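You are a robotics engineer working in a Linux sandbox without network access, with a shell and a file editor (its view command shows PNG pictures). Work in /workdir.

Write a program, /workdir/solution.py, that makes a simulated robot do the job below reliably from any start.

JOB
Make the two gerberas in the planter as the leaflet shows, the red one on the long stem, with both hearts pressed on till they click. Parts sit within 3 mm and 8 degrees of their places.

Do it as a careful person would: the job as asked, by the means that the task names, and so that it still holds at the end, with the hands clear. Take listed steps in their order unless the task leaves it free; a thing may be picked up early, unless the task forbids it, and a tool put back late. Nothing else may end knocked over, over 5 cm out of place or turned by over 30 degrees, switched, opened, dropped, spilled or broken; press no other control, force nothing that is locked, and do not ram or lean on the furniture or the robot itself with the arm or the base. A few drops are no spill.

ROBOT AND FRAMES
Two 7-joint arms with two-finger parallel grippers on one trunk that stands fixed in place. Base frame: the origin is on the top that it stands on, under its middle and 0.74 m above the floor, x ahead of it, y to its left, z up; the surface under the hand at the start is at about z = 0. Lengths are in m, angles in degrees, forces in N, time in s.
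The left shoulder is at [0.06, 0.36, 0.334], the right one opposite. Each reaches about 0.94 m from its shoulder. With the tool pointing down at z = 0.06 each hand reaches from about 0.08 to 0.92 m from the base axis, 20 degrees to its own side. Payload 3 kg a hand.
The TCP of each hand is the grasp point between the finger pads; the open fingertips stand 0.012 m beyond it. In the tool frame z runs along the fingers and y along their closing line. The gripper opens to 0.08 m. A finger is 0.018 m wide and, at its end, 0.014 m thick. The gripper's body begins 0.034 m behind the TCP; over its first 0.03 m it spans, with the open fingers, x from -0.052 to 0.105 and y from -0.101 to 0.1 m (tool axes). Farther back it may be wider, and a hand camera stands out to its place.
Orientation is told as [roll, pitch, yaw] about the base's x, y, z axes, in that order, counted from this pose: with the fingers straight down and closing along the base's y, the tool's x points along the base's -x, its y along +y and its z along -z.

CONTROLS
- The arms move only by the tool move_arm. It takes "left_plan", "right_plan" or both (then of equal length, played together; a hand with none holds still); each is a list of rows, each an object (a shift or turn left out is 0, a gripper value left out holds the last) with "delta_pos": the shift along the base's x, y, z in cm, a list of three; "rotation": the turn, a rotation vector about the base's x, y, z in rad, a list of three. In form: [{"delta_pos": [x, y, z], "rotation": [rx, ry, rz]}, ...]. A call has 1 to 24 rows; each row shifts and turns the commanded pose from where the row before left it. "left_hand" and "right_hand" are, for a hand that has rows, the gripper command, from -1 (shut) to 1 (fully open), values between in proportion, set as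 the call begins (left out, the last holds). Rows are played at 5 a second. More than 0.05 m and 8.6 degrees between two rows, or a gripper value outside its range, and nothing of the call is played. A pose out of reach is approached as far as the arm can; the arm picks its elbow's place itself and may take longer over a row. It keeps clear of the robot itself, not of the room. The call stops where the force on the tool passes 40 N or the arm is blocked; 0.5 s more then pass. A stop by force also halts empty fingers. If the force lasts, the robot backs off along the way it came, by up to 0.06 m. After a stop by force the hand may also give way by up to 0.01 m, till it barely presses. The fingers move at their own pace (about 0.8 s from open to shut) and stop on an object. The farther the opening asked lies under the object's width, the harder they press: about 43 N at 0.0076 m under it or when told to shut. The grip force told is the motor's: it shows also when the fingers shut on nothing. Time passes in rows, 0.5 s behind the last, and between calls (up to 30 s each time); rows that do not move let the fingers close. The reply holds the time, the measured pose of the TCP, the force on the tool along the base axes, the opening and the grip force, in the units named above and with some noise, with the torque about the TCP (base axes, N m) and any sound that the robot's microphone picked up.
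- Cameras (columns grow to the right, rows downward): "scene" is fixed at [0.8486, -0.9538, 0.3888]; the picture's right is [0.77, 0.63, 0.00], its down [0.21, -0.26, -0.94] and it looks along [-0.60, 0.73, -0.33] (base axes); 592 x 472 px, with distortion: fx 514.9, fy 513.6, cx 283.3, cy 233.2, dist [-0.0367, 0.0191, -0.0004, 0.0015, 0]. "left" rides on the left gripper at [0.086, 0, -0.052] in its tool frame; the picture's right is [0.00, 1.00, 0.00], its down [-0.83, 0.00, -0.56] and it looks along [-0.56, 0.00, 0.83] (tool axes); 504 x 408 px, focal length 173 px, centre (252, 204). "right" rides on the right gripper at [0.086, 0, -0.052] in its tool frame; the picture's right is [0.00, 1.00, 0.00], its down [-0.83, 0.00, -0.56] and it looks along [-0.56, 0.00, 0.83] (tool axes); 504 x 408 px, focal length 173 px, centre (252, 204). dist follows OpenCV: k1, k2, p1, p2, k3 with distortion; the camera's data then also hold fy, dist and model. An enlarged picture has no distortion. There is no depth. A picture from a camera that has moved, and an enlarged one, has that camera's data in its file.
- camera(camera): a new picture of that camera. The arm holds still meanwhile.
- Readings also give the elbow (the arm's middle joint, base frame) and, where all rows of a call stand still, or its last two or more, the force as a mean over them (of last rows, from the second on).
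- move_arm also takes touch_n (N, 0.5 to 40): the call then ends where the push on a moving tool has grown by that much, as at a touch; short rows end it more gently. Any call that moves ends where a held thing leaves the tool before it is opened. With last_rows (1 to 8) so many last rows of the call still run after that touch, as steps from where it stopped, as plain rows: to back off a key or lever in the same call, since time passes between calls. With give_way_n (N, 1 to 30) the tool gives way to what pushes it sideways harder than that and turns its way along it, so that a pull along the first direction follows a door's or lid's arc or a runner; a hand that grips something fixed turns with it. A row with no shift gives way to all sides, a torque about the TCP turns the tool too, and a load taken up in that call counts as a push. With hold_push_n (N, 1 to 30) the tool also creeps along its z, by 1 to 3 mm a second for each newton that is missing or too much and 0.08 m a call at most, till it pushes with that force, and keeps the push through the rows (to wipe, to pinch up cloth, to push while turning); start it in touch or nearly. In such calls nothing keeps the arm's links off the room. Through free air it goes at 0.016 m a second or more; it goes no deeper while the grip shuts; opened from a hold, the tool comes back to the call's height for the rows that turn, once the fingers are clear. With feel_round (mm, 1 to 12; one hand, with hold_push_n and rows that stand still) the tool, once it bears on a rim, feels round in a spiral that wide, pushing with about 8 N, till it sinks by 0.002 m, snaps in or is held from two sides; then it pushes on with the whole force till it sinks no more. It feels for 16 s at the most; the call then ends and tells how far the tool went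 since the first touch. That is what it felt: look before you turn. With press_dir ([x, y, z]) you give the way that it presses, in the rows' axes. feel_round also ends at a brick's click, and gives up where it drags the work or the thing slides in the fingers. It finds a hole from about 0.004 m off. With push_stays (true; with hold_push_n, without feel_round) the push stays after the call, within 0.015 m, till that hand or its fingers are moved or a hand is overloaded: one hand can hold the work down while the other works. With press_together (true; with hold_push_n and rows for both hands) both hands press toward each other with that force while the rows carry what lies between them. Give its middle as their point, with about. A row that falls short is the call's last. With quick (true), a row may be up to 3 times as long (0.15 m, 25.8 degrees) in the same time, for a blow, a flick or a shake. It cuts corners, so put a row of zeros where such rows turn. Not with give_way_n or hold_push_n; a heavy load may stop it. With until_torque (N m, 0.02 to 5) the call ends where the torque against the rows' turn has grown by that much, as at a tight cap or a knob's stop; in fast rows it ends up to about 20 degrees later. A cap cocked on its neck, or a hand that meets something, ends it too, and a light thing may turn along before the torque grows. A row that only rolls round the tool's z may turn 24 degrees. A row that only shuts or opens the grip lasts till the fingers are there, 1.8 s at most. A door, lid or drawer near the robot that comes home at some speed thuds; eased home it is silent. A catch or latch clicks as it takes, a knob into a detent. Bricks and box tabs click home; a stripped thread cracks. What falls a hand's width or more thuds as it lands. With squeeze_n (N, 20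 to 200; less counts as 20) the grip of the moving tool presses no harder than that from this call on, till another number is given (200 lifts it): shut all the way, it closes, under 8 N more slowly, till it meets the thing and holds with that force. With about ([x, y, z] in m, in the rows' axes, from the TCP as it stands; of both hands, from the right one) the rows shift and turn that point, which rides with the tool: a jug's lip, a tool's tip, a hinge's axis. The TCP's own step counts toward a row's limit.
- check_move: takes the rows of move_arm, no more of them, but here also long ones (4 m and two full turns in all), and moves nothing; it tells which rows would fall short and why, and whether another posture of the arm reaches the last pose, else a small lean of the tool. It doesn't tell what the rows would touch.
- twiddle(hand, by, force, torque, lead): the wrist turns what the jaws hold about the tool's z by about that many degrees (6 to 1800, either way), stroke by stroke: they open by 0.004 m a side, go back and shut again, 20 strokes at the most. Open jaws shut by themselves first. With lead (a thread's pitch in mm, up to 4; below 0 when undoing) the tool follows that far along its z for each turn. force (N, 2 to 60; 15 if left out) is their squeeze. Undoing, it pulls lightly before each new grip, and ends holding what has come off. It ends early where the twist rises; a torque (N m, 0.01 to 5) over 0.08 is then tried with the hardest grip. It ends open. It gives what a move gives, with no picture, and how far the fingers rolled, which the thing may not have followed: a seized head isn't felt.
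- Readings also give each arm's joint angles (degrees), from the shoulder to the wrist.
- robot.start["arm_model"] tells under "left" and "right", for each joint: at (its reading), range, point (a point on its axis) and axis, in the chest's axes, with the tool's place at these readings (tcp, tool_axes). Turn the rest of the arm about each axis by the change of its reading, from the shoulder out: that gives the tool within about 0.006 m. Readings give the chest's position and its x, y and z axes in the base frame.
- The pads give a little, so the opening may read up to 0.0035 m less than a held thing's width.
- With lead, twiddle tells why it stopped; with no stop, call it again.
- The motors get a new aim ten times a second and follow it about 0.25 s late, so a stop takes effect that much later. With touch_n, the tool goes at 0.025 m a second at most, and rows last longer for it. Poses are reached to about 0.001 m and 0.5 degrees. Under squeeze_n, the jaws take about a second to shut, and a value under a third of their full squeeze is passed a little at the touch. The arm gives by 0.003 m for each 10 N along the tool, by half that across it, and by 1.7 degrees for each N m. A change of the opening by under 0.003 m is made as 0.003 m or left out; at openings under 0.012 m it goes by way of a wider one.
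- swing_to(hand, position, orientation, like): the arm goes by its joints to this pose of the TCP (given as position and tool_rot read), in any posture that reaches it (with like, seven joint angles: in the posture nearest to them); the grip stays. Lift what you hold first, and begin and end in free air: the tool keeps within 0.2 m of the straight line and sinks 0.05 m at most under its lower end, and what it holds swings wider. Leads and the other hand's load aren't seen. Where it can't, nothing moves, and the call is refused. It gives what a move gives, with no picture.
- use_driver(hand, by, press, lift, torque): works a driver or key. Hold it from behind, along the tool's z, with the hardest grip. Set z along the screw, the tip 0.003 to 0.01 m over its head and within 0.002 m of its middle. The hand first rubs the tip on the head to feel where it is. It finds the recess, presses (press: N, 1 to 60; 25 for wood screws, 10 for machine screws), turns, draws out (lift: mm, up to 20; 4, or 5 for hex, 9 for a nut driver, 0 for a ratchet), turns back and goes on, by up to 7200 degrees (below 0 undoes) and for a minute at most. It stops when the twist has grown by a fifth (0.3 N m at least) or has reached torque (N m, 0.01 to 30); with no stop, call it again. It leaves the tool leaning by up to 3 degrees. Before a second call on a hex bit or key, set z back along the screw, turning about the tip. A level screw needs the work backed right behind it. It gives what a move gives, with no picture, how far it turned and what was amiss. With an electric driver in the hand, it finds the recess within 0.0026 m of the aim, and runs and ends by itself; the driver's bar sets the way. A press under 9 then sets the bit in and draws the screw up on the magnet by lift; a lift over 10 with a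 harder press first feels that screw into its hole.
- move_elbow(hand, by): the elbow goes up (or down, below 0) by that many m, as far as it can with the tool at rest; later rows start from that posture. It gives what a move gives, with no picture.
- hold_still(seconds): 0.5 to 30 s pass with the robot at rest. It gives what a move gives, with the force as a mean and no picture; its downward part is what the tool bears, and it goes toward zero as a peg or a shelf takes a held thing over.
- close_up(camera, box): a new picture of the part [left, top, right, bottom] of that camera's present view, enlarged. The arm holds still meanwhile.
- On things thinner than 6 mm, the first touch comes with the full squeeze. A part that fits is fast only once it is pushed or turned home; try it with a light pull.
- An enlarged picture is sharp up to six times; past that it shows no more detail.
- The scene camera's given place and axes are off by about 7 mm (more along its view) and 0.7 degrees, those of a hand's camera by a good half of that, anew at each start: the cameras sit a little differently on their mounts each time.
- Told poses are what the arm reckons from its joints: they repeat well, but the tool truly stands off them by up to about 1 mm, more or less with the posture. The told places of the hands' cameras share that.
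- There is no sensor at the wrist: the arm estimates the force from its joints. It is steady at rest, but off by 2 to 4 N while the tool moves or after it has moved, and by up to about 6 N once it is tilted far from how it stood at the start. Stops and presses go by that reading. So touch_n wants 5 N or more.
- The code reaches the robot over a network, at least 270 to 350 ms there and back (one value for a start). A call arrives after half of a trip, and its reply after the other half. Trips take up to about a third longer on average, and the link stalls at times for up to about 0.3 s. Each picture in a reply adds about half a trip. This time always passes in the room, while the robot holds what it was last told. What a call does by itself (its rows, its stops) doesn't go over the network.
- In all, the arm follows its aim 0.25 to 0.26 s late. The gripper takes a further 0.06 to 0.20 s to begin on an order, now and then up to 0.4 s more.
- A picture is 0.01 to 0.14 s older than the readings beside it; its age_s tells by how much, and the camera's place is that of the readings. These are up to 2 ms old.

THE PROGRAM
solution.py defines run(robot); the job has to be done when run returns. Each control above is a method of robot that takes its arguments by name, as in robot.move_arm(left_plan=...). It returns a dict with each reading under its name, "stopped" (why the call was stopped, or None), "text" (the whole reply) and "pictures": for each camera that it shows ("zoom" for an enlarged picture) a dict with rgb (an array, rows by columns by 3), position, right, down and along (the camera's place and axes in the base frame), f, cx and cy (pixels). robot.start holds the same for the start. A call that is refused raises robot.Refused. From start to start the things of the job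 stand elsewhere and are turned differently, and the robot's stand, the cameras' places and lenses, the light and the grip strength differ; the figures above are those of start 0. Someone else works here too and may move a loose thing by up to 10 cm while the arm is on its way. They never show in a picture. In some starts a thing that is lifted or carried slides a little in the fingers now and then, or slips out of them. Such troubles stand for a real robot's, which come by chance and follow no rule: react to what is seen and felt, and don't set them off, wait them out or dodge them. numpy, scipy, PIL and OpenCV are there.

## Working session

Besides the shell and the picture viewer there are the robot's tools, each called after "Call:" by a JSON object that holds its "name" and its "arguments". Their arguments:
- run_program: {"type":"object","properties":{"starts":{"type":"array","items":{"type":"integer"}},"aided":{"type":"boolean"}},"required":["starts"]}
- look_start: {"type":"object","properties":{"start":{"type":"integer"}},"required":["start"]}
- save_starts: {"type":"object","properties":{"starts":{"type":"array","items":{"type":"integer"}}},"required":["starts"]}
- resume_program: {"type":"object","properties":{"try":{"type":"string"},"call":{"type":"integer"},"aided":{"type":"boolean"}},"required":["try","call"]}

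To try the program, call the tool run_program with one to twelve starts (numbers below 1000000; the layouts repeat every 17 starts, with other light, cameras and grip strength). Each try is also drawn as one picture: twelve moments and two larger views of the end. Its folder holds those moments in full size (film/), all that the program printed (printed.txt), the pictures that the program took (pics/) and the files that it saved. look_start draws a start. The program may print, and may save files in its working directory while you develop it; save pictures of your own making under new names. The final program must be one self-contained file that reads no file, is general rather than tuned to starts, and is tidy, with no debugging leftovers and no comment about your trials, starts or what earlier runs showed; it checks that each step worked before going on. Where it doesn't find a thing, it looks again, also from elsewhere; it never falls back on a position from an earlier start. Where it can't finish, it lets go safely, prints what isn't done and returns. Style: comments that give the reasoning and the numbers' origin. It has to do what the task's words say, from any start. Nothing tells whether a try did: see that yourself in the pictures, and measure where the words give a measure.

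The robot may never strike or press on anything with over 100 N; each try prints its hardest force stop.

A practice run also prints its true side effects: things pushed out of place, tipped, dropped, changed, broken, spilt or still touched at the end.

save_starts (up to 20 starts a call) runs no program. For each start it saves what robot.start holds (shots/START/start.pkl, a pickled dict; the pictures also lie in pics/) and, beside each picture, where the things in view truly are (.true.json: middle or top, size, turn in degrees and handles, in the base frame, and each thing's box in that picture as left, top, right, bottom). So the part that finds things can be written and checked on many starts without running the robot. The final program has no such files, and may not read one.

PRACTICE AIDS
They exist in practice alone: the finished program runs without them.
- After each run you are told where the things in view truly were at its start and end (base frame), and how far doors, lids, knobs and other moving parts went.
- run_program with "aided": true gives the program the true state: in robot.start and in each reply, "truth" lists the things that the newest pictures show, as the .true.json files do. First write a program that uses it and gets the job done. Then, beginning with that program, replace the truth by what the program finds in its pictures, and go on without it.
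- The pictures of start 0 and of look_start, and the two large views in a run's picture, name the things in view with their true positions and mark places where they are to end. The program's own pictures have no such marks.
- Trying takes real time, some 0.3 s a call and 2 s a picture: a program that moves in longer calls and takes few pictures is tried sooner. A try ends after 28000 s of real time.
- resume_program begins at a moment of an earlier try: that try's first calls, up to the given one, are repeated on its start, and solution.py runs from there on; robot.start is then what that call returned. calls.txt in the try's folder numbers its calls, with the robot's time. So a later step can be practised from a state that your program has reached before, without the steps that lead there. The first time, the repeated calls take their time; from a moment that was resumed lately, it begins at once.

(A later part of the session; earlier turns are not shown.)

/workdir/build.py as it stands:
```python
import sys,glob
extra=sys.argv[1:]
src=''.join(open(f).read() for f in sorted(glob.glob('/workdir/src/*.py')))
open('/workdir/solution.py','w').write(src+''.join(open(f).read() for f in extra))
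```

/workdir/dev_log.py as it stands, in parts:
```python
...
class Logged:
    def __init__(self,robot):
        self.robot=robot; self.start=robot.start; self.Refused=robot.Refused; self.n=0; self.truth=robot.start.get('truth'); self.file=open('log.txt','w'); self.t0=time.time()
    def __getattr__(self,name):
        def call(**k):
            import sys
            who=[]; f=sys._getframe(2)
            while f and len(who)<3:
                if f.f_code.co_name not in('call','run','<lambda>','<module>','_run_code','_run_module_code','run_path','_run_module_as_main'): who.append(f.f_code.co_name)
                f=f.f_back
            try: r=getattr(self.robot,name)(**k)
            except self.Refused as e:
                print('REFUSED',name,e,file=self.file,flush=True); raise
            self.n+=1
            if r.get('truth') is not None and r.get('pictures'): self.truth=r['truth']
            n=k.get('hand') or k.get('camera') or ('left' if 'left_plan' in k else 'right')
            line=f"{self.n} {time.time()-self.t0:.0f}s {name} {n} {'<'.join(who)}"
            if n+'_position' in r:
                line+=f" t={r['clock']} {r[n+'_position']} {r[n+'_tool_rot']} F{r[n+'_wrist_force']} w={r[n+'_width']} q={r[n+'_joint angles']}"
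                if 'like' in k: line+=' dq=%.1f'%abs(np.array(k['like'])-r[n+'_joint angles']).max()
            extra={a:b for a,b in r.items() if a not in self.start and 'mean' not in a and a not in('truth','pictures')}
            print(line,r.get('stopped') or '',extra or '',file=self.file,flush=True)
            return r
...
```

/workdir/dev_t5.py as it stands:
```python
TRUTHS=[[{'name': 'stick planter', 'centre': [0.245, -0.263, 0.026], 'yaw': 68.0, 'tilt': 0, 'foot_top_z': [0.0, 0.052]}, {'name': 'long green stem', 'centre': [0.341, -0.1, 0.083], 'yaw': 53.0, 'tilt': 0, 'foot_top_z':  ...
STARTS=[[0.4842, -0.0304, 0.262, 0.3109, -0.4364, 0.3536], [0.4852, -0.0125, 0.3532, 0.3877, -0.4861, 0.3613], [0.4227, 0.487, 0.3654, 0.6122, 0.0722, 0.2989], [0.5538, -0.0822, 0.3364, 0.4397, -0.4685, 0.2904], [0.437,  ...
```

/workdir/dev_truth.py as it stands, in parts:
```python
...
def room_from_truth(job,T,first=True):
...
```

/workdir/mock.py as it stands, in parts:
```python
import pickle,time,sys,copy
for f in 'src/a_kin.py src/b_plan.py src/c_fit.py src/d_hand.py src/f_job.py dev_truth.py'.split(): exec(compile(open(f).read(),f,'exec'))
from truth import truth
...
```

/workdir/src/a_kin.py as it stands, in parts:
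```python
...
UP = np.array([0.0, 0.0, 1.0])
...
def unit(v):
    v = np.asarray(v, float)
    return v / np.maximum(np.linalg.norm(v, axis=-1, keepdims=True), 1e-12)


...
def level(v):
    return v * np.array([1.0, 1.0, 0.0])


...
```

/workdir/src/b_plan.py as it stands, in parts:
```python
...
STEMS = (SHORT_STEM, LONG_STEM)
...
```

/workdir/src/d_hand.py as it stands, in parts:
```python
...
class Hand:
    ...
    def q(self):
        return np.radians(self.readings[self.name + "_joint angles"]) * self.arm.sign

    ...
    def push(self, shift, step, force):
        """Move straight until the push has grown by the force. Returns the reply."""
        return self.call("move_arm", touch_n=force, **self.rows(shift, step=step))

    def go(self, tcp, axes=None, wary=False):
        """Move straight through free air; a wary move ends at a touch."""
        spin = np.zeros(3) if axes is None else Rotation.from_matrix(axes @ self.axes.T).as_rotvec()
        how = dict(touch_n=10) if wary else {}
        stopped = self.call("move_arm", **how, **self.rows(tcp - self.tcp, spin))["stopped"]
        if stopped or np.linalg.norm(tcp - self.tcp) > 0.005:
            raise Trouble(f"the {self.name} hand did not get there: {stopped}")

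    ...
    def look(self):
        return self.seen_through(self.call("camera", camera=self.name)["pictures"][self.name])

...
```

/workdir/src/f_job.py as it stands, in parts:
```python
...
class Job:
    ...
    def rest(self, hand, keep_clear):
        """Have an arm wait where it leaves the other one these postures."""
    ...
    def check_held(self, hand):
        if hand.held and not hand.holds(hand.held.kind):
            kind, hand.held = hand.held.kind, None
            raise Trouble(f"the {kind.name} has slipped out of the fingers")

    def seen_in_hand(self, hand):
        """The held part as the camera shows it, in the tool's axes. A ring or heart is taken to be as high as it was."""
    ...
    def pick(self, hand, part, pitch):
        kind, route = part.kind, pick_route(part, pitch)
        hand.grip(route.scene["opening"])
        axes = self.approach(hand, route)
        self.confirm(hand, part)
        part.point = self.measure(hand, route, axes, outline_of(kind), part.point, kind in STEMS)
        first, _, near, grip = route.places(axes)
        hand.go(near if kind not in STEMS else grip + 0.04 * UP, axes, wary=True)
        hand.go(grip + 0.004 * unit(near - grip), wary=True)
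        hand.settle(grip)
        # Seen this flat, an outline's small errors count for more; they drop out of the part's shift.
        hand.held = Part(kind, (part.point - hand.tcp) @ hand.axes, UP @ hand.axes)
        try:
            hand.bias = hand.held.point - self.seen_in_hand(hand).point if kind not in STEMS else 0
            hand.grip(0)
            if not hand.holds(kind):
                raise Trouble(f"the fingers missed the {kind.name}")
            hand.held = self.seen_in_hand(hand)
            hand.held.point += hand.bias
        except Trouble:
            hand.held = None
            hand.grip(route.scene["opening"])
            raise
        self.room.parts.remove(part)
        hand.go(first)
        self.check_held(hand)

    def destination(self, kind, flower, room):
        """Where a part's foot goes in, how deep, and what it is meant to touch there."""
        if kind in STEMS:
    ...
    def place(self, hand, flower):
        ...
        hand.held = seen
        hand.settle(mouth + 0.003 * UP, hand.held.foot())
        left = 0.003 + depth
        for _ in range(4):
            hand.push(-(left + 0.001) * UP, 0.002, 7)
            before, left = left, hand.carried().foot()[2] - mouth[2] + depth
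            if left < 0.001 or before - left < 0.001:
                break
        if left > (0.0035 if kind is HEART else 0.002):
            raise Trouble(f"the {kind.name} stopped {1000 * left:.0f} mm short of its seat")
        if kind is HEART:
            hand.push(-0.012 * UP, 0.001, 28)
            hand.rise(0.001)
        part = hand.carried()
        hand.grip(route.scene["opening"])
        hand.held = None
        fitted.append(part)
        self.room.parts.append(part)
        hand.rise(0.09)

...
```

View /workdir/m1.png

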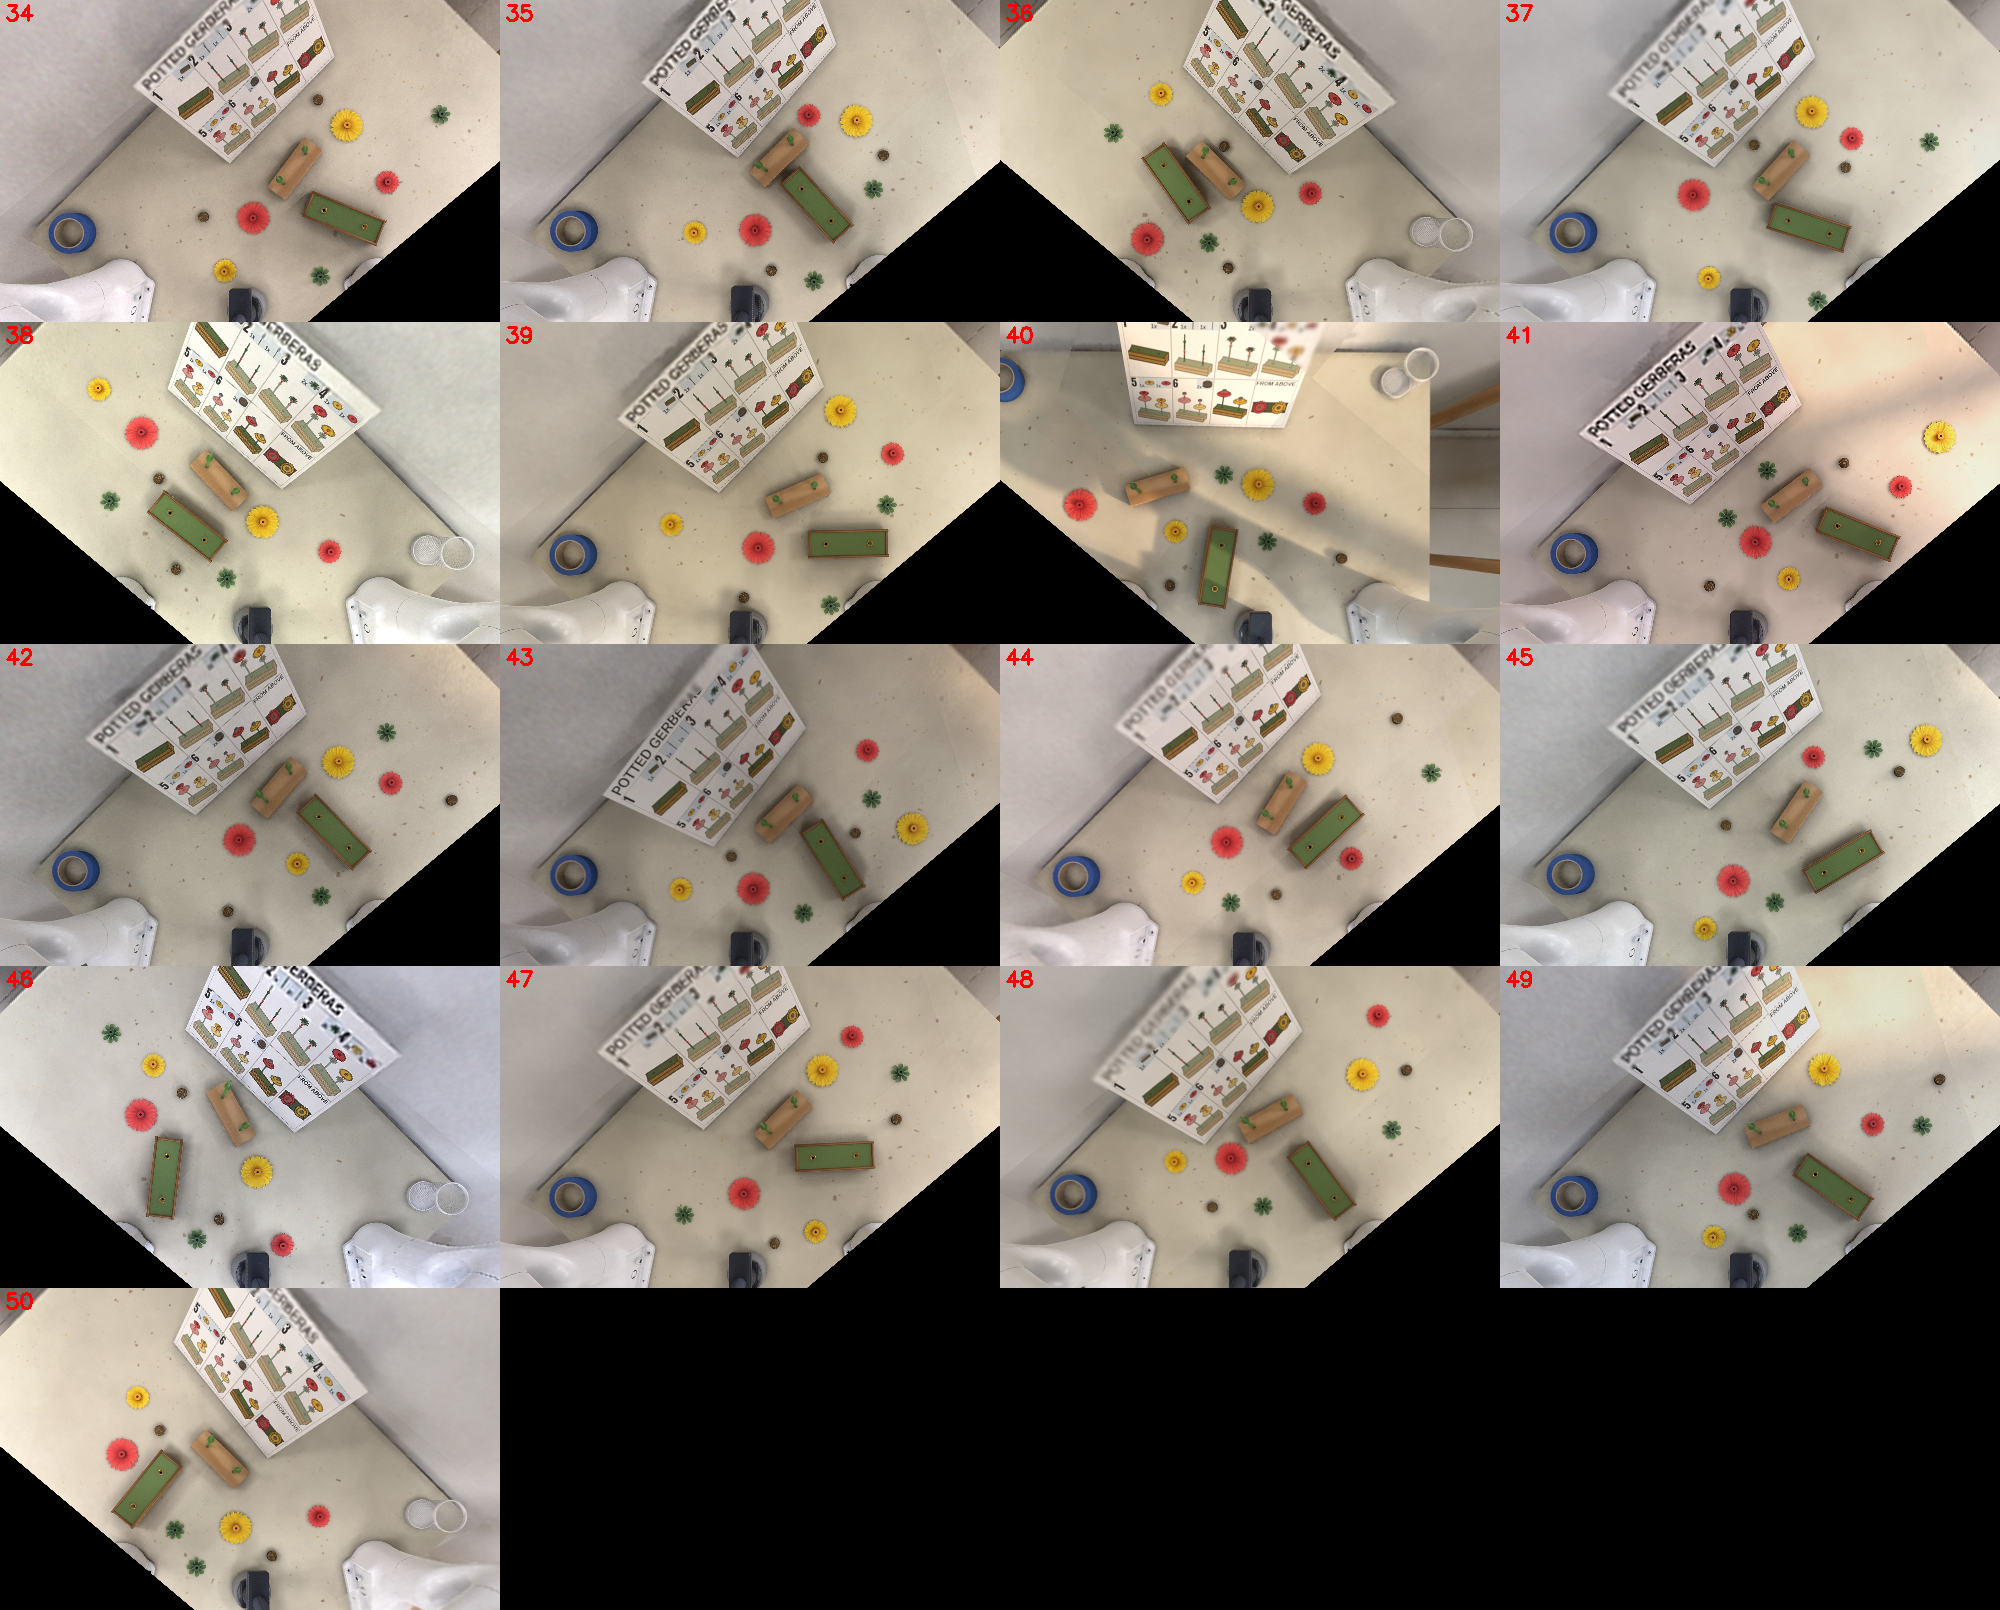

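```bash
cd /workdir && cat > dev_aided.py <<'EOF'

def _survey(self):
    robot=self.hands[0].robot
    T=TRUTHS[min(range(17),key=lambda s:np.linalg.norm(np.array(STARTS[s])-np.r_[robot.start['left_position'],robot.start['right_position']]))]
    room_from_truth(self,T)
    for h in self.hands: h.go(h.tcp+0.1*UP+0.05*unit(level(h.arm.shoulder-h.tcp)))
def _notice(self,hand):
    hand.look(); room_from_truth(self,hand.robot.truth,False)
def _search(self,kind):
    for h in self.hands: self.rest(h,h.other.q[None]); self.notice(h)
Job.survey,Job.notice,Job.search=_survey,_notice,_search
def run(robot):
    job=Job(Logged(robot))
    try: job.run()
    except Trouble as t: print('GAVE UP',t)
    for h in job.hands: print(h.name,'mount',(h.mount[:3]*1000).round(1),np.degrees(h.mount[3:]).round(2))
EOF
python3 build.py dev_truth.py dev_log.py dev_t5.py dev_aided.py && python3 -c "import solution"
```

```text
(no output)
```

Call:
{"name": "run_program", "arguments": {"starts": [51], "aided": true}}

```text
start 51: the program ran to its end; ended at 278 s after 200 calls; force stops 0; side effects: none; picture: runs/014_start51/film.png
truly, at the start (base frame, m): stick planter middle [0.245, -0.263, 0.026], turned 68.0 degrees; long green stem middle [0.341, -0.1, 0.083], turned 53.0 degrees; green sepal ring middle [0.082, -0.2, 0.006], turned 174.0 degrees; large red petal ring middle [0.246, -0.012, 0.006], turned 173.0 degrees; small red petal ring middle [0.345, -0.389, 0.006], turned -42.0 degrees; short green stem middle [0.421, -0.161, 0.066], turned 53.0 degrees; green sepal ring middle [0.535, -0.541, 0.006], turned 144.0 degrees; large yellow petal ring middle [0.505, -0.276, 0.006], turned 121.0 degrees; small yellow petal ring middle [0.098, 0.068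, 0.006], turned 41.0 degrees; brown flower heart middle [0.249, 0.127, 0.007], turned 31.0 degrees; brown flower heart middle [0.577, -0.195, 0.007], turned -92.0 degrees; leaflet middle [0.616, -0.026, 0.133], turned -45.0 degrees; stem block middle [0.381, -0.131, 0.015], turned -37.0 degrees
truly, at the end (base frame, m): stick planter middle [0.245, -0.263, 0.026], turned 68.0 degrees; long green stem middle [0.341, -0.1, 0.083], turned 53.0 degrees; green sepal ring middle [0.082, -0.2, 0.006], turned 174.0 degrees; large red petal ring middle [0.246, -0.012, 0.006], turned 173.0 degrees; small red petal ring middle [0.345, -0.389, 0.006], turned -42.0 degrees; short green stem middle [0.421, -0.16, 0.066], turned 54.0 degrees; green sepal ring middle [0.535, -0.541, 0.006], turned 144.0 degrees; large yellow petal ring middle [0.505, -0.276, 0.006], turned 121.0 degrees; small yellow petal ring middle [0.098, 0.068, 0.006], turned 41.0 degrees; brown flower heart middle [0.249, 0.127, 0.007], turned 31.0 degrees; brown flower heart middle [0.577, -0.195, 0.007], turned -92.0 degrees; stem block middle [0.381, -0.131, 0.015], turned -37.0 degrees; leaflet middle [0.616, -0.026, 0.133], turned -45.0 degrees
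the large yellow ring is no longer where it was
the short stem is not between the fingers as it should be
the short stem is not between the fingers as it should be
the short stem is not between the fingers as it should be
the short stem is not between the fingers as it should be
the short stem is not between the fingers as it should be
the short stem is not between the fingers as it should be
the short stem is not between the fingers as it should be
the short stem is not between the fingers as it should be
the short stem is not between the fingers as it should be
GAVE UP the short stem could not be fitted
left mount [-5.5  0.5 -1.1] [ 0.52 -0.01 -0.03]
right mount [0. 0. 0.] [0. 0. 0.]
```

```bash
cd /workdir && head -62 runs/014_start51/log.txt | cut -c1-210; ls runs/014_start51/pics | head -50
```

```text
1 1s move_arm left go<_survey t=1.5 [0.448, 0.0079, 0.4607] [-0.1, -0.1, 0.1] F[-0.2, -1.0, -1.5] w=0.08 q=[35.5, -7.1, 6.3, 107.8, 0.8, 79.1, 41.7]  {"left joints allow a turn about the tool's z of": [250.0, -
2 3s move_arm right go<_survey t=3.1 [0.2593, -0.4011, 0.4343] [0.0, -0.2, -0.1] F[0.3, 1.1, 0.0] w=0.08 q=[4.8, -69.0, -9.0, 153.2, -8.4, 95.3, 0.8]  {"right joints allow a turn about the tool's z of": [200.0,
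3 15s swing_to right swing<rest<travel t=11.7 [0.3342, -0.3977, 0.6532] [-0.9, -0.2, -3.2] F[-0.5, 1.1, -0.2] w=0.08 q=[2.3, -38.8, -4.5, 105.3, -4.1, 113.2, 0.3] dq=0.1  
4 17s swing_to right swing<rest<travel t=14.2 [0.4166, -0.3599, 0.7669] [0.1, -0.2, 0.1] F[0.9, 1.5, 0.4] w=0.08 q=[3.8, -8.9, -3.0, 57.8, -0.5, 130.9, 0.5] dq=3.8  
5 20s swing_to left swing<travel<calibrate t=17.6 [0.5079, -0.0932, 0.3705] [-0.6, -1.0, -105.3] F[1.7, 1.1, -1.8] w=0.08 q=[40.3, 14.5, 5.4, 93.8, -0.2, 71.7, -59.7] dq=2.2  
6 23s swing_to left swing<travel<calibrate t=21.0 [0.5335, -0.1841, 0.2407] [-0.1, 0.1, 149.0] F[1.5, 1.1, 0.2] w=0.08 q=[49.4, 35.8, -0.5, 80.2, 0.1, 63.9, -162.1] dq=0.5  
7 24s camera left look<_notice<confirm  {'taken': ''}
8 25s move_arm left go<rise<back_off t=22.8 [0.5344, -0.1835, 0.3007] [-0.1, 0.1, 149.1] F[0.1, 1.0, -0.7] w=0.08 q=[48.7, 33.4, 0.2, 75.3, -0.3, 71.2, -161.8]  {"left joints allow a turn about the tool's z of"
9 29s swing_to left swing<travel<calibrate t=27.3 [0.439, -0.1557, 0.3011] [0.3, 0.1, -123.7] F[-0.6, -0.3, 0.2] w=0.08 q=[57.7, 17.2, -4.4, 100.3, 1.2, 62.3, -70.8] dq=4.5  
10 31s swing_to left swing<travel<calibrate t=30.5 [0.3391, -0.0964, 0.2815] [0.0, 0.0, -37.2] F[1.7, -0.1, 0.3] w=0.08 q=[60.8, 1.0, -2.3, 125.1, 0.1, 53.8, 21.3] dq=2.4  
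11 35s swing_to left swing<travel<calibrate t=33.7 [0.2457, -0.0115, 0.2413] [-0.1, -0.1, 49.9] F[0.4, 0.7, -2.3] w=0.08 q=[59.6, -15.2, 4.0, 150.0, 1.4, 45.1, 112.4] dq=4.0  
12 36s camera left look<_notice<confirm  {'taken': ''}
13 37s close_up left look_at<calibrate<take  {'6.00 times; it has an f, cx and cy of its own': ''}
14 39s swing_to left swing<travel<calibrate t=38.4 [0.2462, -0.0117, 0.241] [0.0, 0.0, -60.2] F[2.2, 0.5, -1.1] w=0.08 q=[63.9, -15.0, -0.5, 149.9, -0.1, 45.1, 3.3] dq=0.5  
15 41s close_up left look_at<calibrate<take  {'6.00 times; it has an f, cx and cy of its own': ''}
16 44s swing_to left swing<travel<calibrate t=42.9 [0.2462, -0.0118, 0.2408] [0.0, 0.1, 174.9] F[1.4, -0.7, -1.7] w=0.08 q=[64.6, -15.0, -1.2, 150.0, -0.6, 45.0, -121.2] dq=1.2  
17 45s close_up left look_at<calibrate<take  {'6.00 times; it has an f, cx and cy of its own': ''}
18 47s move_arm left go<calibrate<take t=45.1 [0.2902, -0.0764, 0.1605] [-0.3, 0.0, 175.0] F[1.8, 0.3, -0.8] w=0.08 q=[63.5, 7.0, -1.2, 138.4, 0.0, 34.7, -122.8]  {"left joints allow a turn about the tool's z o
19 48s close_up left look_at<calibrate<take  {'6.00 times; it has an f, cx and cy of its own': ''}
20 49s move_arm left go<calibrate<take t=47.2 [0.2462, -0.0121, 0.0815] [0.0, 0.2, 175.0] F[1.5, -0.3, 0.8] w=0.08 q=[63.2, 10.0, 0.2, 152.9, -0.6, 17.0, -121.0]  {"left joints allow a turn about the tool's z o
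21 51s close_up left look_at<calibrate<take  {'4.42 times; it has an f, cx and cy of its own': ''}
22 52s move_arm left go<calibrate<take t=49.2 [0.1762, -0.0056, 0.0815] [0.0, 0.3, 175.0] F[3.7, -0.2, 0.1] w=0.08 q=[68.4, 6.5, 3.5, 158.7, -2.5, 14.7, -110.6]  {"left joints allow a turn about the tool's z of
23 53s close_up left look_at<calibrate<take  {'3.27 times; it has an f, cx and cy of its own': ''}
24 54s move_arm left go<calibrate<take t=51.4 [0.2113, 0.0518, 0.1604] [0.1, 0.1, 174.9] F[1.9, -0.9, -0.6] w=0.08 q=[63.5, -15.8, 0.4, 166.2, 0.1, 29.5, -121.2]  {"left joints allow a turn about the tool's z o
25 56s close_up left look_at<calibrate<take  {'5.68 times; it has an f, cx and cy of its own': ''}
26 57s move_arm left grip<pick<take t=53.6 [0.2108, 0.0515, 0.1603] [-0.1, 0.1, 175.0] F[1.9, -1.0, -0.9] w=0.0196 q=[63.5, -15.7, 0.5, 166.1, 0.0, 29.6, -121.0]  {"left joints allow a turn about the tool's z o
27 59s swing_to left swing<travel<approach t=55.7 [0.3142, -0.0741, 0.2232] [-0.2, 0.0, 175.0] F[3.0, 1.7, 0.2] w=0.0196 q=[60.8, 1.1, -1.2, 134.7, -0.2, 44.3, -125.2] dq=1.4  
28 60s swing_to left swing<travel<approach t=57.6 [0.4212, -0.1615, 0.2732] [-0.2, 0.1, 175.0] F[2.3, -0.3, 0.5] w=0.0196 q=[56.9, 17.9, -1.7, 103.4, 0.4, 58.8, -130.0] dq=1.7  
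29 62s swing_to left swing<travel<approach t=58.8 [0.421, -0.1609, 0.2132] [-0.1, 0.2, 175.0] F[2.1, 0.1, -0.2] w=0.0196 q=[56.2, 21.9, -1.0, 106.8, 0.2, 51.2, -129.8] dq=1.0  
30 63s move_arm left go<approach<pick t=59.8 [0.4211, -0.161, 0.2129] [0.2, -0.3, 175.0] F[1.9, -0.2, 0.4] w=0.0196 q=[55.9, 22.0, -0.8, 106.7, 0.8, 51.3, -130.3]  {"left joints allow a turn about the tool's z 
31 63s check_move left can_go<approach<pick  {'every row is in reach': ''}
32 64s camera left look<_notice<confirm  {'taken': ''}
33 65s close_up left look_at<measure<pick  {'4.72 times; it has an f, cx and cy of its own': ''}
34 66s check_move left can_go<measure<pick  {'every row is in reach': ''}
35 68s move_arm left go<measure<pick t=65.8 [0.3597, -0.1556, 0.1531] [0.2, -0.2, 175.0] F[1.8, -0.6, 0.9] w=0.0196 q=[58.5, 21.9, 1.3, 117.2, -0.3, 40.9, -125.1]  {"left joints allow a turn about the tool's z 
36 70s close_up left look_at<measure<pick  {'3.07 times; it has an f, cx and cy of its own': ''}
37 72s move_arm left go<pick<take t=69.7 [0.4221, -0.1608, 0.1522] [-0.1, 0.1, 175.0] F[0.1, -0.1, 0.4] w=0.0196 q=[54.5, 27.5, 0.8, 108.1, -0.7, 44.4, -129.3]  {"left joints allow a turn about the tool's z of"
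38 74s move_arm left go<pick<take t=72.0 [0.4212, -0.1607, 0.1169] [-0.1, 0.1, 175.0] F[2.4, -1.0, 0.3] w=0.0196 q=[54.2, 31.1, 1.2, 108.4, -1.2, 40.5, -128.9]  {"left joints allow a turn about the tool's z of"
39 75s move_arm left go<settle<pick t=73.0 [0.4214, -0.1609, 0.1126] [-0.1, 0.1, 175.0] F[1.7, -0.6, -0.4] w=0.0196 q=[54.1, 31.6, 1.2, 108.4, -1.3, 40.1, -128.9]  {"left joints allow a turn about the tool's z 
40 77s move_arm left grip<pick<take t=74.5 [0.4214, -0.1608, 0.1126] [-0.1, 0.1, 175.0] F[1.8, -0.7, -0.5] w=0.0053 q=[54.1, 31.5, 1.2, 108.4, -1.3, 40.1, -128.9]  {"left joints allow a turn about the tool's z 
41 78s close_up left look_at<seen_in_hand<pick  {'2.57 times; it has an f, cx and cy of its own': ''}
42 79s close_up left look_at<seen_in_hand<pick  {'6.00 times; it has an f, cx and cy of its own': ''}
43 81s move_arm left grip<pick<take t=77.0 [0.4214, -0.1608, 0.1126] [-0.1, 0.1, 175.0] F[1.8, -0.8, -0.4] w=0.0203 q=[54.1, 31.5, 1.2, 108.4, -1.3, 40.1, -128.9]  {"left joints allow a turn about the tool's z 
44 83s move_arm left go<rise<back_off t=78.2 [0.4216, -0.1601, 0.1719] [-0.1, 0.2, 175.0] F[0.7, 1.1, -0.4] w=0.0203 q=[53.3, 25.5, 2.1, 108.1, -1.5, 46.4, -128.7]  {"left joints allow a turn about the tool's z
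45 85s move_arm left grip<pick<take t=79.8 [0.4214, -0.1606, 0.1722] [-0.1, 0.1, 175.0] F[0.9, 1.3, -0.2] w=0.0203 q=[53.3, 25.5, 2.1, 108.0, -1.5, 46.5, -128.7]  {"left joints allow a turn about the tool's z o
46 86s swing_to left swing<travel<approach t=81.1 [0.4216, -0.161, 0.2134] [-0.1, 0.2, 175.0] F[2.3, -2.4, -0.7] w=0.0203 q=[52.8, 22.0, 2.7, 106.7, -1.6, 51.3, -128.7] dq=2.7  
47 86s move_arm left go<approach<pick t=82.2 [0.4211, -0.1604, 0.2119] [0.2, -0.3, 175.0] F[2.2, -2.8, -0.8] w=0.0203 q=[52.5, 22.1, 2.9, 106.9, -1.0, 51.2, -129.2]  {"left joints allow a turn about the tool's 
48 88s check_move left can_go<approach<pick  {'every row is in reach': ''}
49 89s camera left look<_notice<confirm  {'taken': ''}
50 89s close_up left look_at<measure<pick  {'4.69 times; it has an f, cx and cy of its own': ''}
51 90s check_move left can_go<measure<pick  {'every row is in reach': ''}
52 93s move_arm left go<measure<pick t=88.1 [0.3607, -0.1557, 0.1532] [0.1, -0.3, 175.0] F[0.0, 0.3, -0.6] w=0.0203 q=[55.0, 22.1, 4.8, 117.0, -2.3, 41.1, -123.8]  {"left joints allow a turn about the tool's z 
53 94s close_up left look_at<measure<pick  {'3.10 times; it has an f, cx and cy of its own': ''}
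54 97s move_arm left go<pick<take t=91.9 [0.4221, -0.1604, 0.1527] [-0.1, 0.1, 174.9] F[0.7, -0.1, -0.1] w=0.0203 q=[51.4, 27.4, 4.1, 108.3, -2.9, 44.4, -128.0]  {"left joints allow a turn about the tool's z of
55 98s move_arm left go<pick<take t=94.2 [0.4221, -0.1609, 0.1179] [-0.1, 0.1, 175.0] F[1.9, -0.6, -0.3] w=0.0203 q=[52.8, 31.0, 2.6, 108.3, -2.3, 40.7, -128.3]  {"left joints allow a turn about the tool's z of
56 100s move_arm left go<settle<pick t=95.2 [0.4221, -0.1609, 0.1132] [-0.1, 0.1, 175.0] F[1.2, -0.9, -0.9] w=0.0203 q=[52.7, 31.6, 2.6, 108.3, -2.4, 40.2, -128.2]  {"left joints allow a turn about the tool's z
57 101s move_arm left grip<pick<take t=96.6 [0.422, -0.1608, 0.1131] [-0.1, 0.1, 175.0] F[1.3, -0.8, -0.9] w=0.0053 q=[52.7, 31.6, 2.6, 108.3, -2.4, 40.2, -128.2]  {"left joints allow a turn about the tool's z 
58 102s close_up left look_at<seen_in_hand<pick  {'2.57 times; it has an f, cx and cy of its own': ''}
59 103s close_up left look_at<seen_in_hand<pick  {'6.00 times; it has an f, cx and cy of its own': ''}
60 105s move_arm left grip<pick<take t=99.1 [0.422, -0.1608, 0.1131] [-0.1, 0.1, 175.0] F[1.2, -0.8, -0.9] w=0.0203 q=[52.7, 31.6, 2.6, 108.3, -2.4, 40.2, -128.2]  {"left joints allow a turn about the tool's z 
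61 106s move_arm left go<rise<back_off t=100.3 [0.4223, -0.1605, 0.1728] [-0.1, 0.1, 175.0] F[1.2, 1.8, -1.2] w=0.0203 q=[51.8, 25.6, 3.7, 107.9, -2.4, 46.6, -128.3]  {"left joints allow a turn about the tool's
62 108s move_arm left grip<pick<take t=101.9 [0.422, -0.1608, 0.1729] [-0.1, 0.1, 175.0] F[1.2, 1.8, -0.9] w=0.0203 q=[51.8, 25.6, 3.7, 107.9, -2.4, 46.6, -128.3]  {"left joints allow a turn about the tool's z 
000_left.json
000_left.png
000_right.json
000_right.png
000_scene.json
000_scene.png
009_left.json
009_left.png
016_left.json
016_left.png
017_zoom.json
017_zoom.png
020_zoom.json
020_zoom.png
022_zoom.json
022_zoom.png
025_zoom.json
025_zoom.png
027_zoom.json
027_zoom.png
029_zoom.json
029_zoom.png
032_zoom.json
032_zoom.png
040_left.json
040_left.png
041_zoom.json
041_zoom.png
045_zoom.json
045_zoom.png
051_zoom.json
051_zoom.png
052_zoom.json
052_zoom.png
061_left.json
061_left.png
062_zoom.json
062_zoom.png
066_zoom.json
066_zoom.png
072_zoom.json
072_zoom.png
073_zoom.json
073_zoom.png
081_left.json
081_left.png
082_zoom.json
082_zoom.png
086_zoom.json
086_zoom.png
```

```bash
cd /workdir && cat mont.py; cat > mm.py <<'EOF'
import sys,cv2,glob,numpy as np
run=sys.argv[1]; ims=[]
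for n in sys.argv[2:]:
    f=glob.glob(f'{run}/pics/{int(n):03d}_*.png')[0]; im=cv2.resize(cv2.imread(f),(504,408)); cv2.putText(im,n,(4,18),0,.6,(255,0,0),2); ims.append(im)
c=min(len(ims),4)
while len(ims)%c: ims.append(ims[0]*0)
cv2.imwrite('m1.png',np.vstack([np.hstack(ims[i:i+c]) for i in range(0,len(ims),c)]))
EOF
python3 mm.py runs/014_start51 9 40 41 45 51 52 27 29; head -12 runs/014_start51/calls.txt | cut -c1-200
```

```text
import sys,cv2,numpy as np
def mont(files,out,cols=3,scale=1.0,label=True):
    ims=[cv2.imread(f) for f in files]
    if scale!=1: ims=[cv2.resize(i,None,fx=scale,fy=scale,interpolation=cv2.INTER_AREA if scale<1 else cv2.INTER_CUBIC) for i in ims]
    h=max(i.shape[0] for i in ims);w=max(i.shape[1] for i in ims)
    rows=(len(ims)+cols-1)//cols
    G=np.zeros((rows*h,cols*w,3),np.uint8)
    for k,i in enumerate(ims):
        if label: cv2.putText(i,files[k].split('/')[-1][:-4],(3,14),0,0.5,(255,0,255),1)
        G[k//cols*h:k//cols*h+i.shape[0],k%cols*w:k%cols*w+i.shape[1]]=i
    cv2.imwrite(out,G)
if __name__=='__main__':
    mont(sys.argv[4:],sys.argv[1],int(sys.argv[2]),float(sys.argv[3]))
1 1.5 s move_arm
2 3.1 s move_arm
3 11.7 s swing_to
4 14.2 s swing_to
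5 17.6 s swing_to
6 21.0 s swing_to
7 21.4 s camera
8 22.8 s move_arm
9 27.3 s swing_to
10 30.5 s swing_to
11 33.7 s swing_to
12 34.1 s camera
```

View /workdir/m1.png

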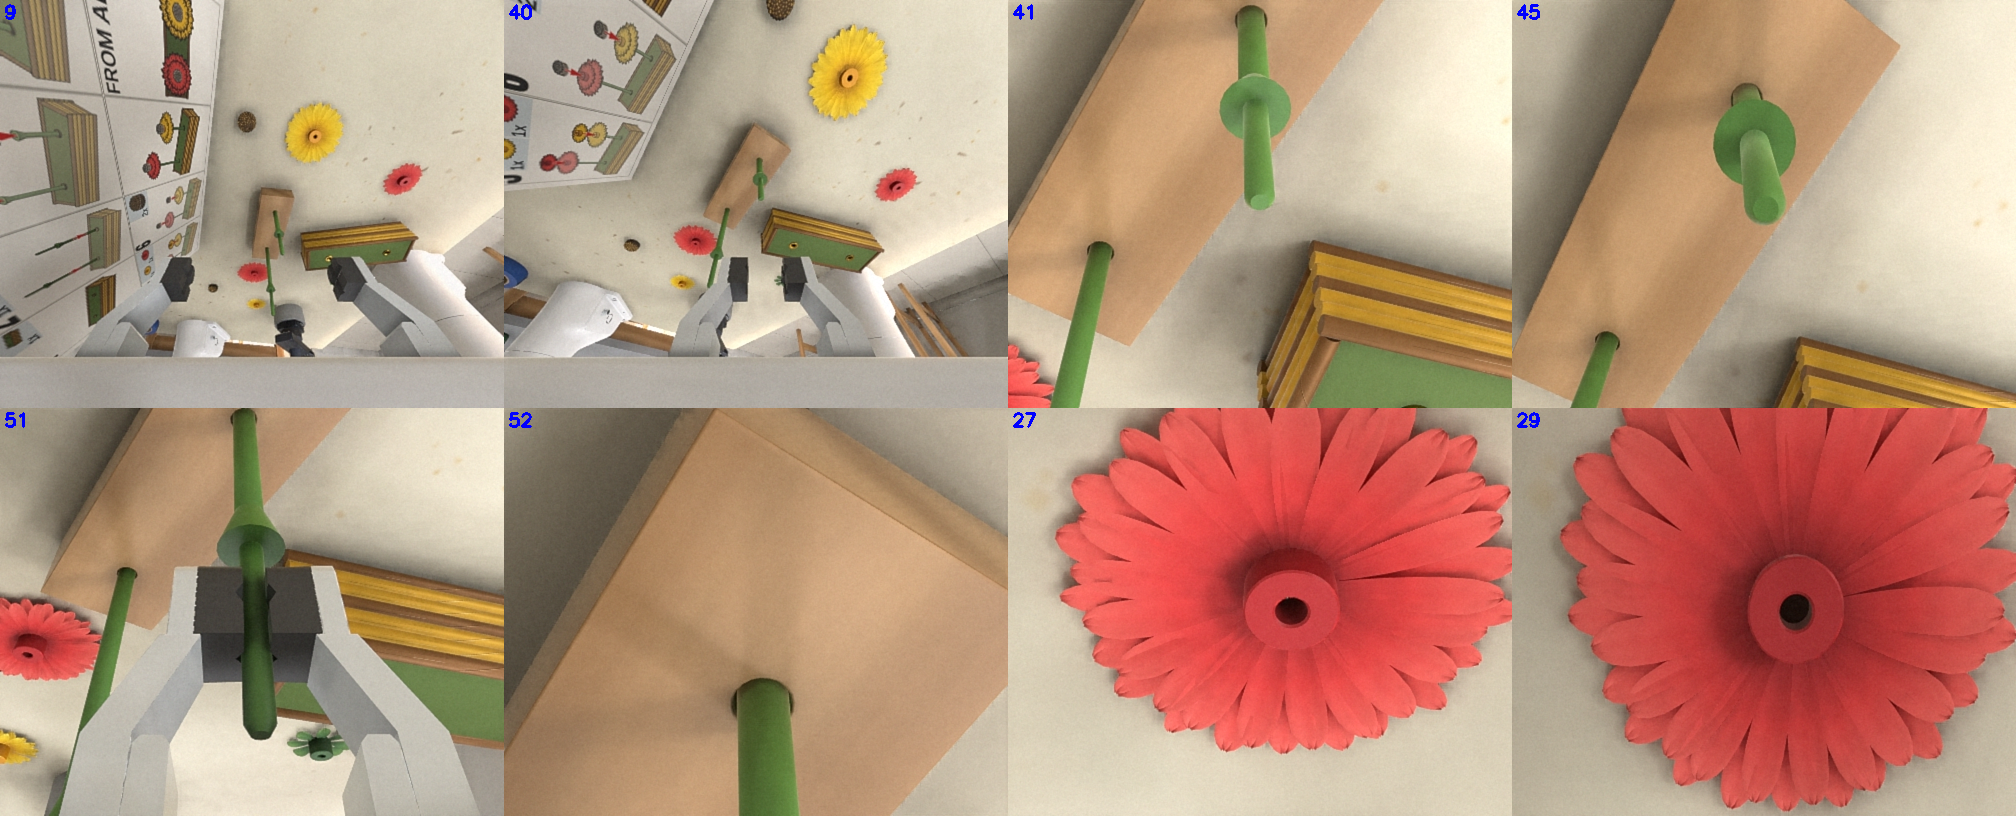

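```bash
cd /workdir && python3 - <<'EOF'
s=open('src/f_job.py').read()
s=s.replace('''            hand.held = self.seen_in_hand(hand)
            hand.held.point += hand.bias
        except Trouble:''','''            if kind not in STEMS:
                hand.held = self.seen_in_hand(hand)
                hand.held.point += hand.bias
        except Trouble:''')
s=s.replace('''        hand.go(first)
        self.check_held(hand)
''','''        hand.go(first)
        self.check_held(hand)
        if kind in STEMS:
            hand.held = self.seen_in_hand(hand)
''')
s=s.replace('''            hand.push(-0.012 * UP, 0.001, 28)
''','''            print("HEART left", left, hand.push(-0.012 * UP, 0.001, 28))
''')
s=s.replace('''        if left > (0.0035 if''','''        print("LEFT", kind.name, round(1000 * left, 1))
        if left > (0.0035 if''')
open('src/f_job.py','w').write(s)
s=open('dev_aided.py').read()
s=s.replace('''    T=TRUTHS[min(range(17),key=lambda s:np.linalg.norm(np.array(STARTS[s])-np.r_[robot.start['left_position'],robot.start['right_position']]))]''',
'''    T=max(TRUTHS,key=lambda T:sum(t['name']==u['name'] and np.linalg.norm(np.array(t['centre'])-u['centre'])<.003 for t in T for u in robot.start['truth']))''')
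open('dev_aided.py','w').write(s)
s=open('dev_log.py').read()
s=s.replace("and a not in('truth','pictures')}","and a not in('truth','pictures','taken','every row is in reach') and 'allow a turn' not in a and 'times' not in a}")
s=s.replace(''' q={r[n+'_joint angles']}"''',''' q={np.round(r[n+'_joint angles']).astype(int).tolist()}".replace(', ',',')''')
s=s.replace('''            if n+'_position' in r:''','''            if name in('camera','close_up'): self.pics+=1; line+=f' #{self.pics}'
            if n+'_position' in r:''').replace("self.n=0;","self.n=0; self.pics=0;")
open('dev_log.py','w').write(s)
EOF
cat > mm.py <<'EOF'
# mm.py RUN k1 k2 ... : the program's k-th pictures (the # numbers of log.txt)
import sys,cv2,glob,numpy as np
run=sys.argv[1]; ims=[]; F=sorted([f for f in glob.glob(f'{run}/pics/*.png') if '/000_' not in f],key=lambda f:int(f.split('/')[-1].split('_')[0]))
for n in sys.argv[2:]:
    im=cv2.resize(cv2.imread(F[int(n)-1]),(504,408)); cv2.putText(im,n,(4,18),0,.6,(255,0,0),2); ims.append(im)
c=min(len(ims),4)
while len(ims)%c: ims.append(ims[0]*0)
cv2.imwrite('m1.png',np.vstack([np.hstack(ims[i:i+c]) for i in range(0,len(ims),c)]))
EOF
python3 build.py dev_truth.py dev_log.py dev_t5.py dev_aided.py && python3 -c "import solution"
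```

```text
(no output)
```

Call:
{"name": "run_program", "arguments": {"starts": [51], "aided": true}}

```text
start 51: the program ran to its end; ended at 184 s after 138 calls; force stops 0; side effects: gb red sepals is still touched; picture: runs/015_start51/film.png
truly, at the start (base frame, m): stick planter middle [0.245, -0.263, 0.026], turned 68.0 degrees; long green stem middle [0.341, -0.1, 0.083], turned 53.0 degrees; green sepal ring middle [0.082, -0.2, 0.006], turned 174.0 degrees; large red petal ring middle [0.246, -0.012, 0.006], turned 173.0 degrees; small red petal ring middle [0.345, -0.389, 0.006], turned -42.0 degrees; short green stem middle [0.421, -0.161, 0.066], turned 53.0 degrees; green sepal ring middle [0.535, -0.541, 0.006], turned 144.0 degrees; large yellow petal ring middle [0.505, -0.276, 0.006], turned 121.0 degrees; small yellow petal ring middle [0.098, 0.068, 0.006], turned 41.0 degrees; brown flower heart middle [0.249, 0.127, 0.007], turned 31.0 degrees; brown flower heart middle [0.577, -0.195, 0.007], turned -92.0 degrees; leaflet middle [0.616, -0.026, 0.133], turned -45.0 degrees; stem block middle [0.381, -0.131, 0.015], turned -37.0 degrees
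truly, at the end (base frame, m): stick planter middle [0.245, -0.263, 0.026], turned 68.0 degrees; long green stem middle [0.267, -0.209, 0.103], turned 53.0 degrees; green sepal ring middle [0.082, -0.2, 0.186], turned 175.0 degrees; large red petal ring middle [0.246, -0.012, 0.006], turned 173.0 degrees; small red petal ring middle [0.345, -0.389, 0.006], turned -42.0 degrees; short green stem middle [0.223, -0.316, 0.086], turned -153.0 degrees; green sepal ring middle [0.535, -0.541, 0.006], turned 144.0 degrees; large yellow petal ring middle [0.505, -0.276, 0.006], turned 121.0 degrees; small yellow petal ring middle [0.098, 0.068, 0.006], turned 41.0 degrees; brown flower heart middle [0.249, 0.127, 0.007], turned 31.0 degrees; brown flower heart middle [0.577, -0.195, 0.007], turned -92.0 degrees; stem block middle [0.381, -0.131, 0.015], turned -37.0 degrees
swing_to was refused: it found no way there; nothing moved
swing_to was refused: it found no way there; nothing moved
swing_to was refused: it found no way there; nothing moved
SLIDE [0.03 0.05 0.07] [0.  0.1 0. ]
LEFT short stem 0.2
SLIDE [ 0.16  0.03 -0.08] [ 0. -0. -0.]
LEFT long stem -0.3
swing_to was refused: it found no way there; nothing moved
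swing_to was refused: it found no way there; nothing moved
swing_to was refused: it found no way there; nothing moved
swing_to was refused: it found no way there; nothing moved
swing_to was refused: it found no way there; nothing moved
swing_to was refused: it found no way there; nothing moved
the left hand has no room there
swing_to was refused: it found no way there; nothing moved
swing_to was refused: it found no way there; nothing moved
swing_to was refused: it found no way there; nothing moved
swing_to was refused: it found no way there; nothing moved
swing_to was refused: it found no way there; nothing moved
swing_to was refused: it found no way there; nothing moved
the left hand has no room there
GAVE UP the left hand did not get there: None
left mount [-4.9  0.6 -0.8] [ 0.54 -0.1  -0.12]
right mount [0. 0. 0.] [0. 0. 0.]
```

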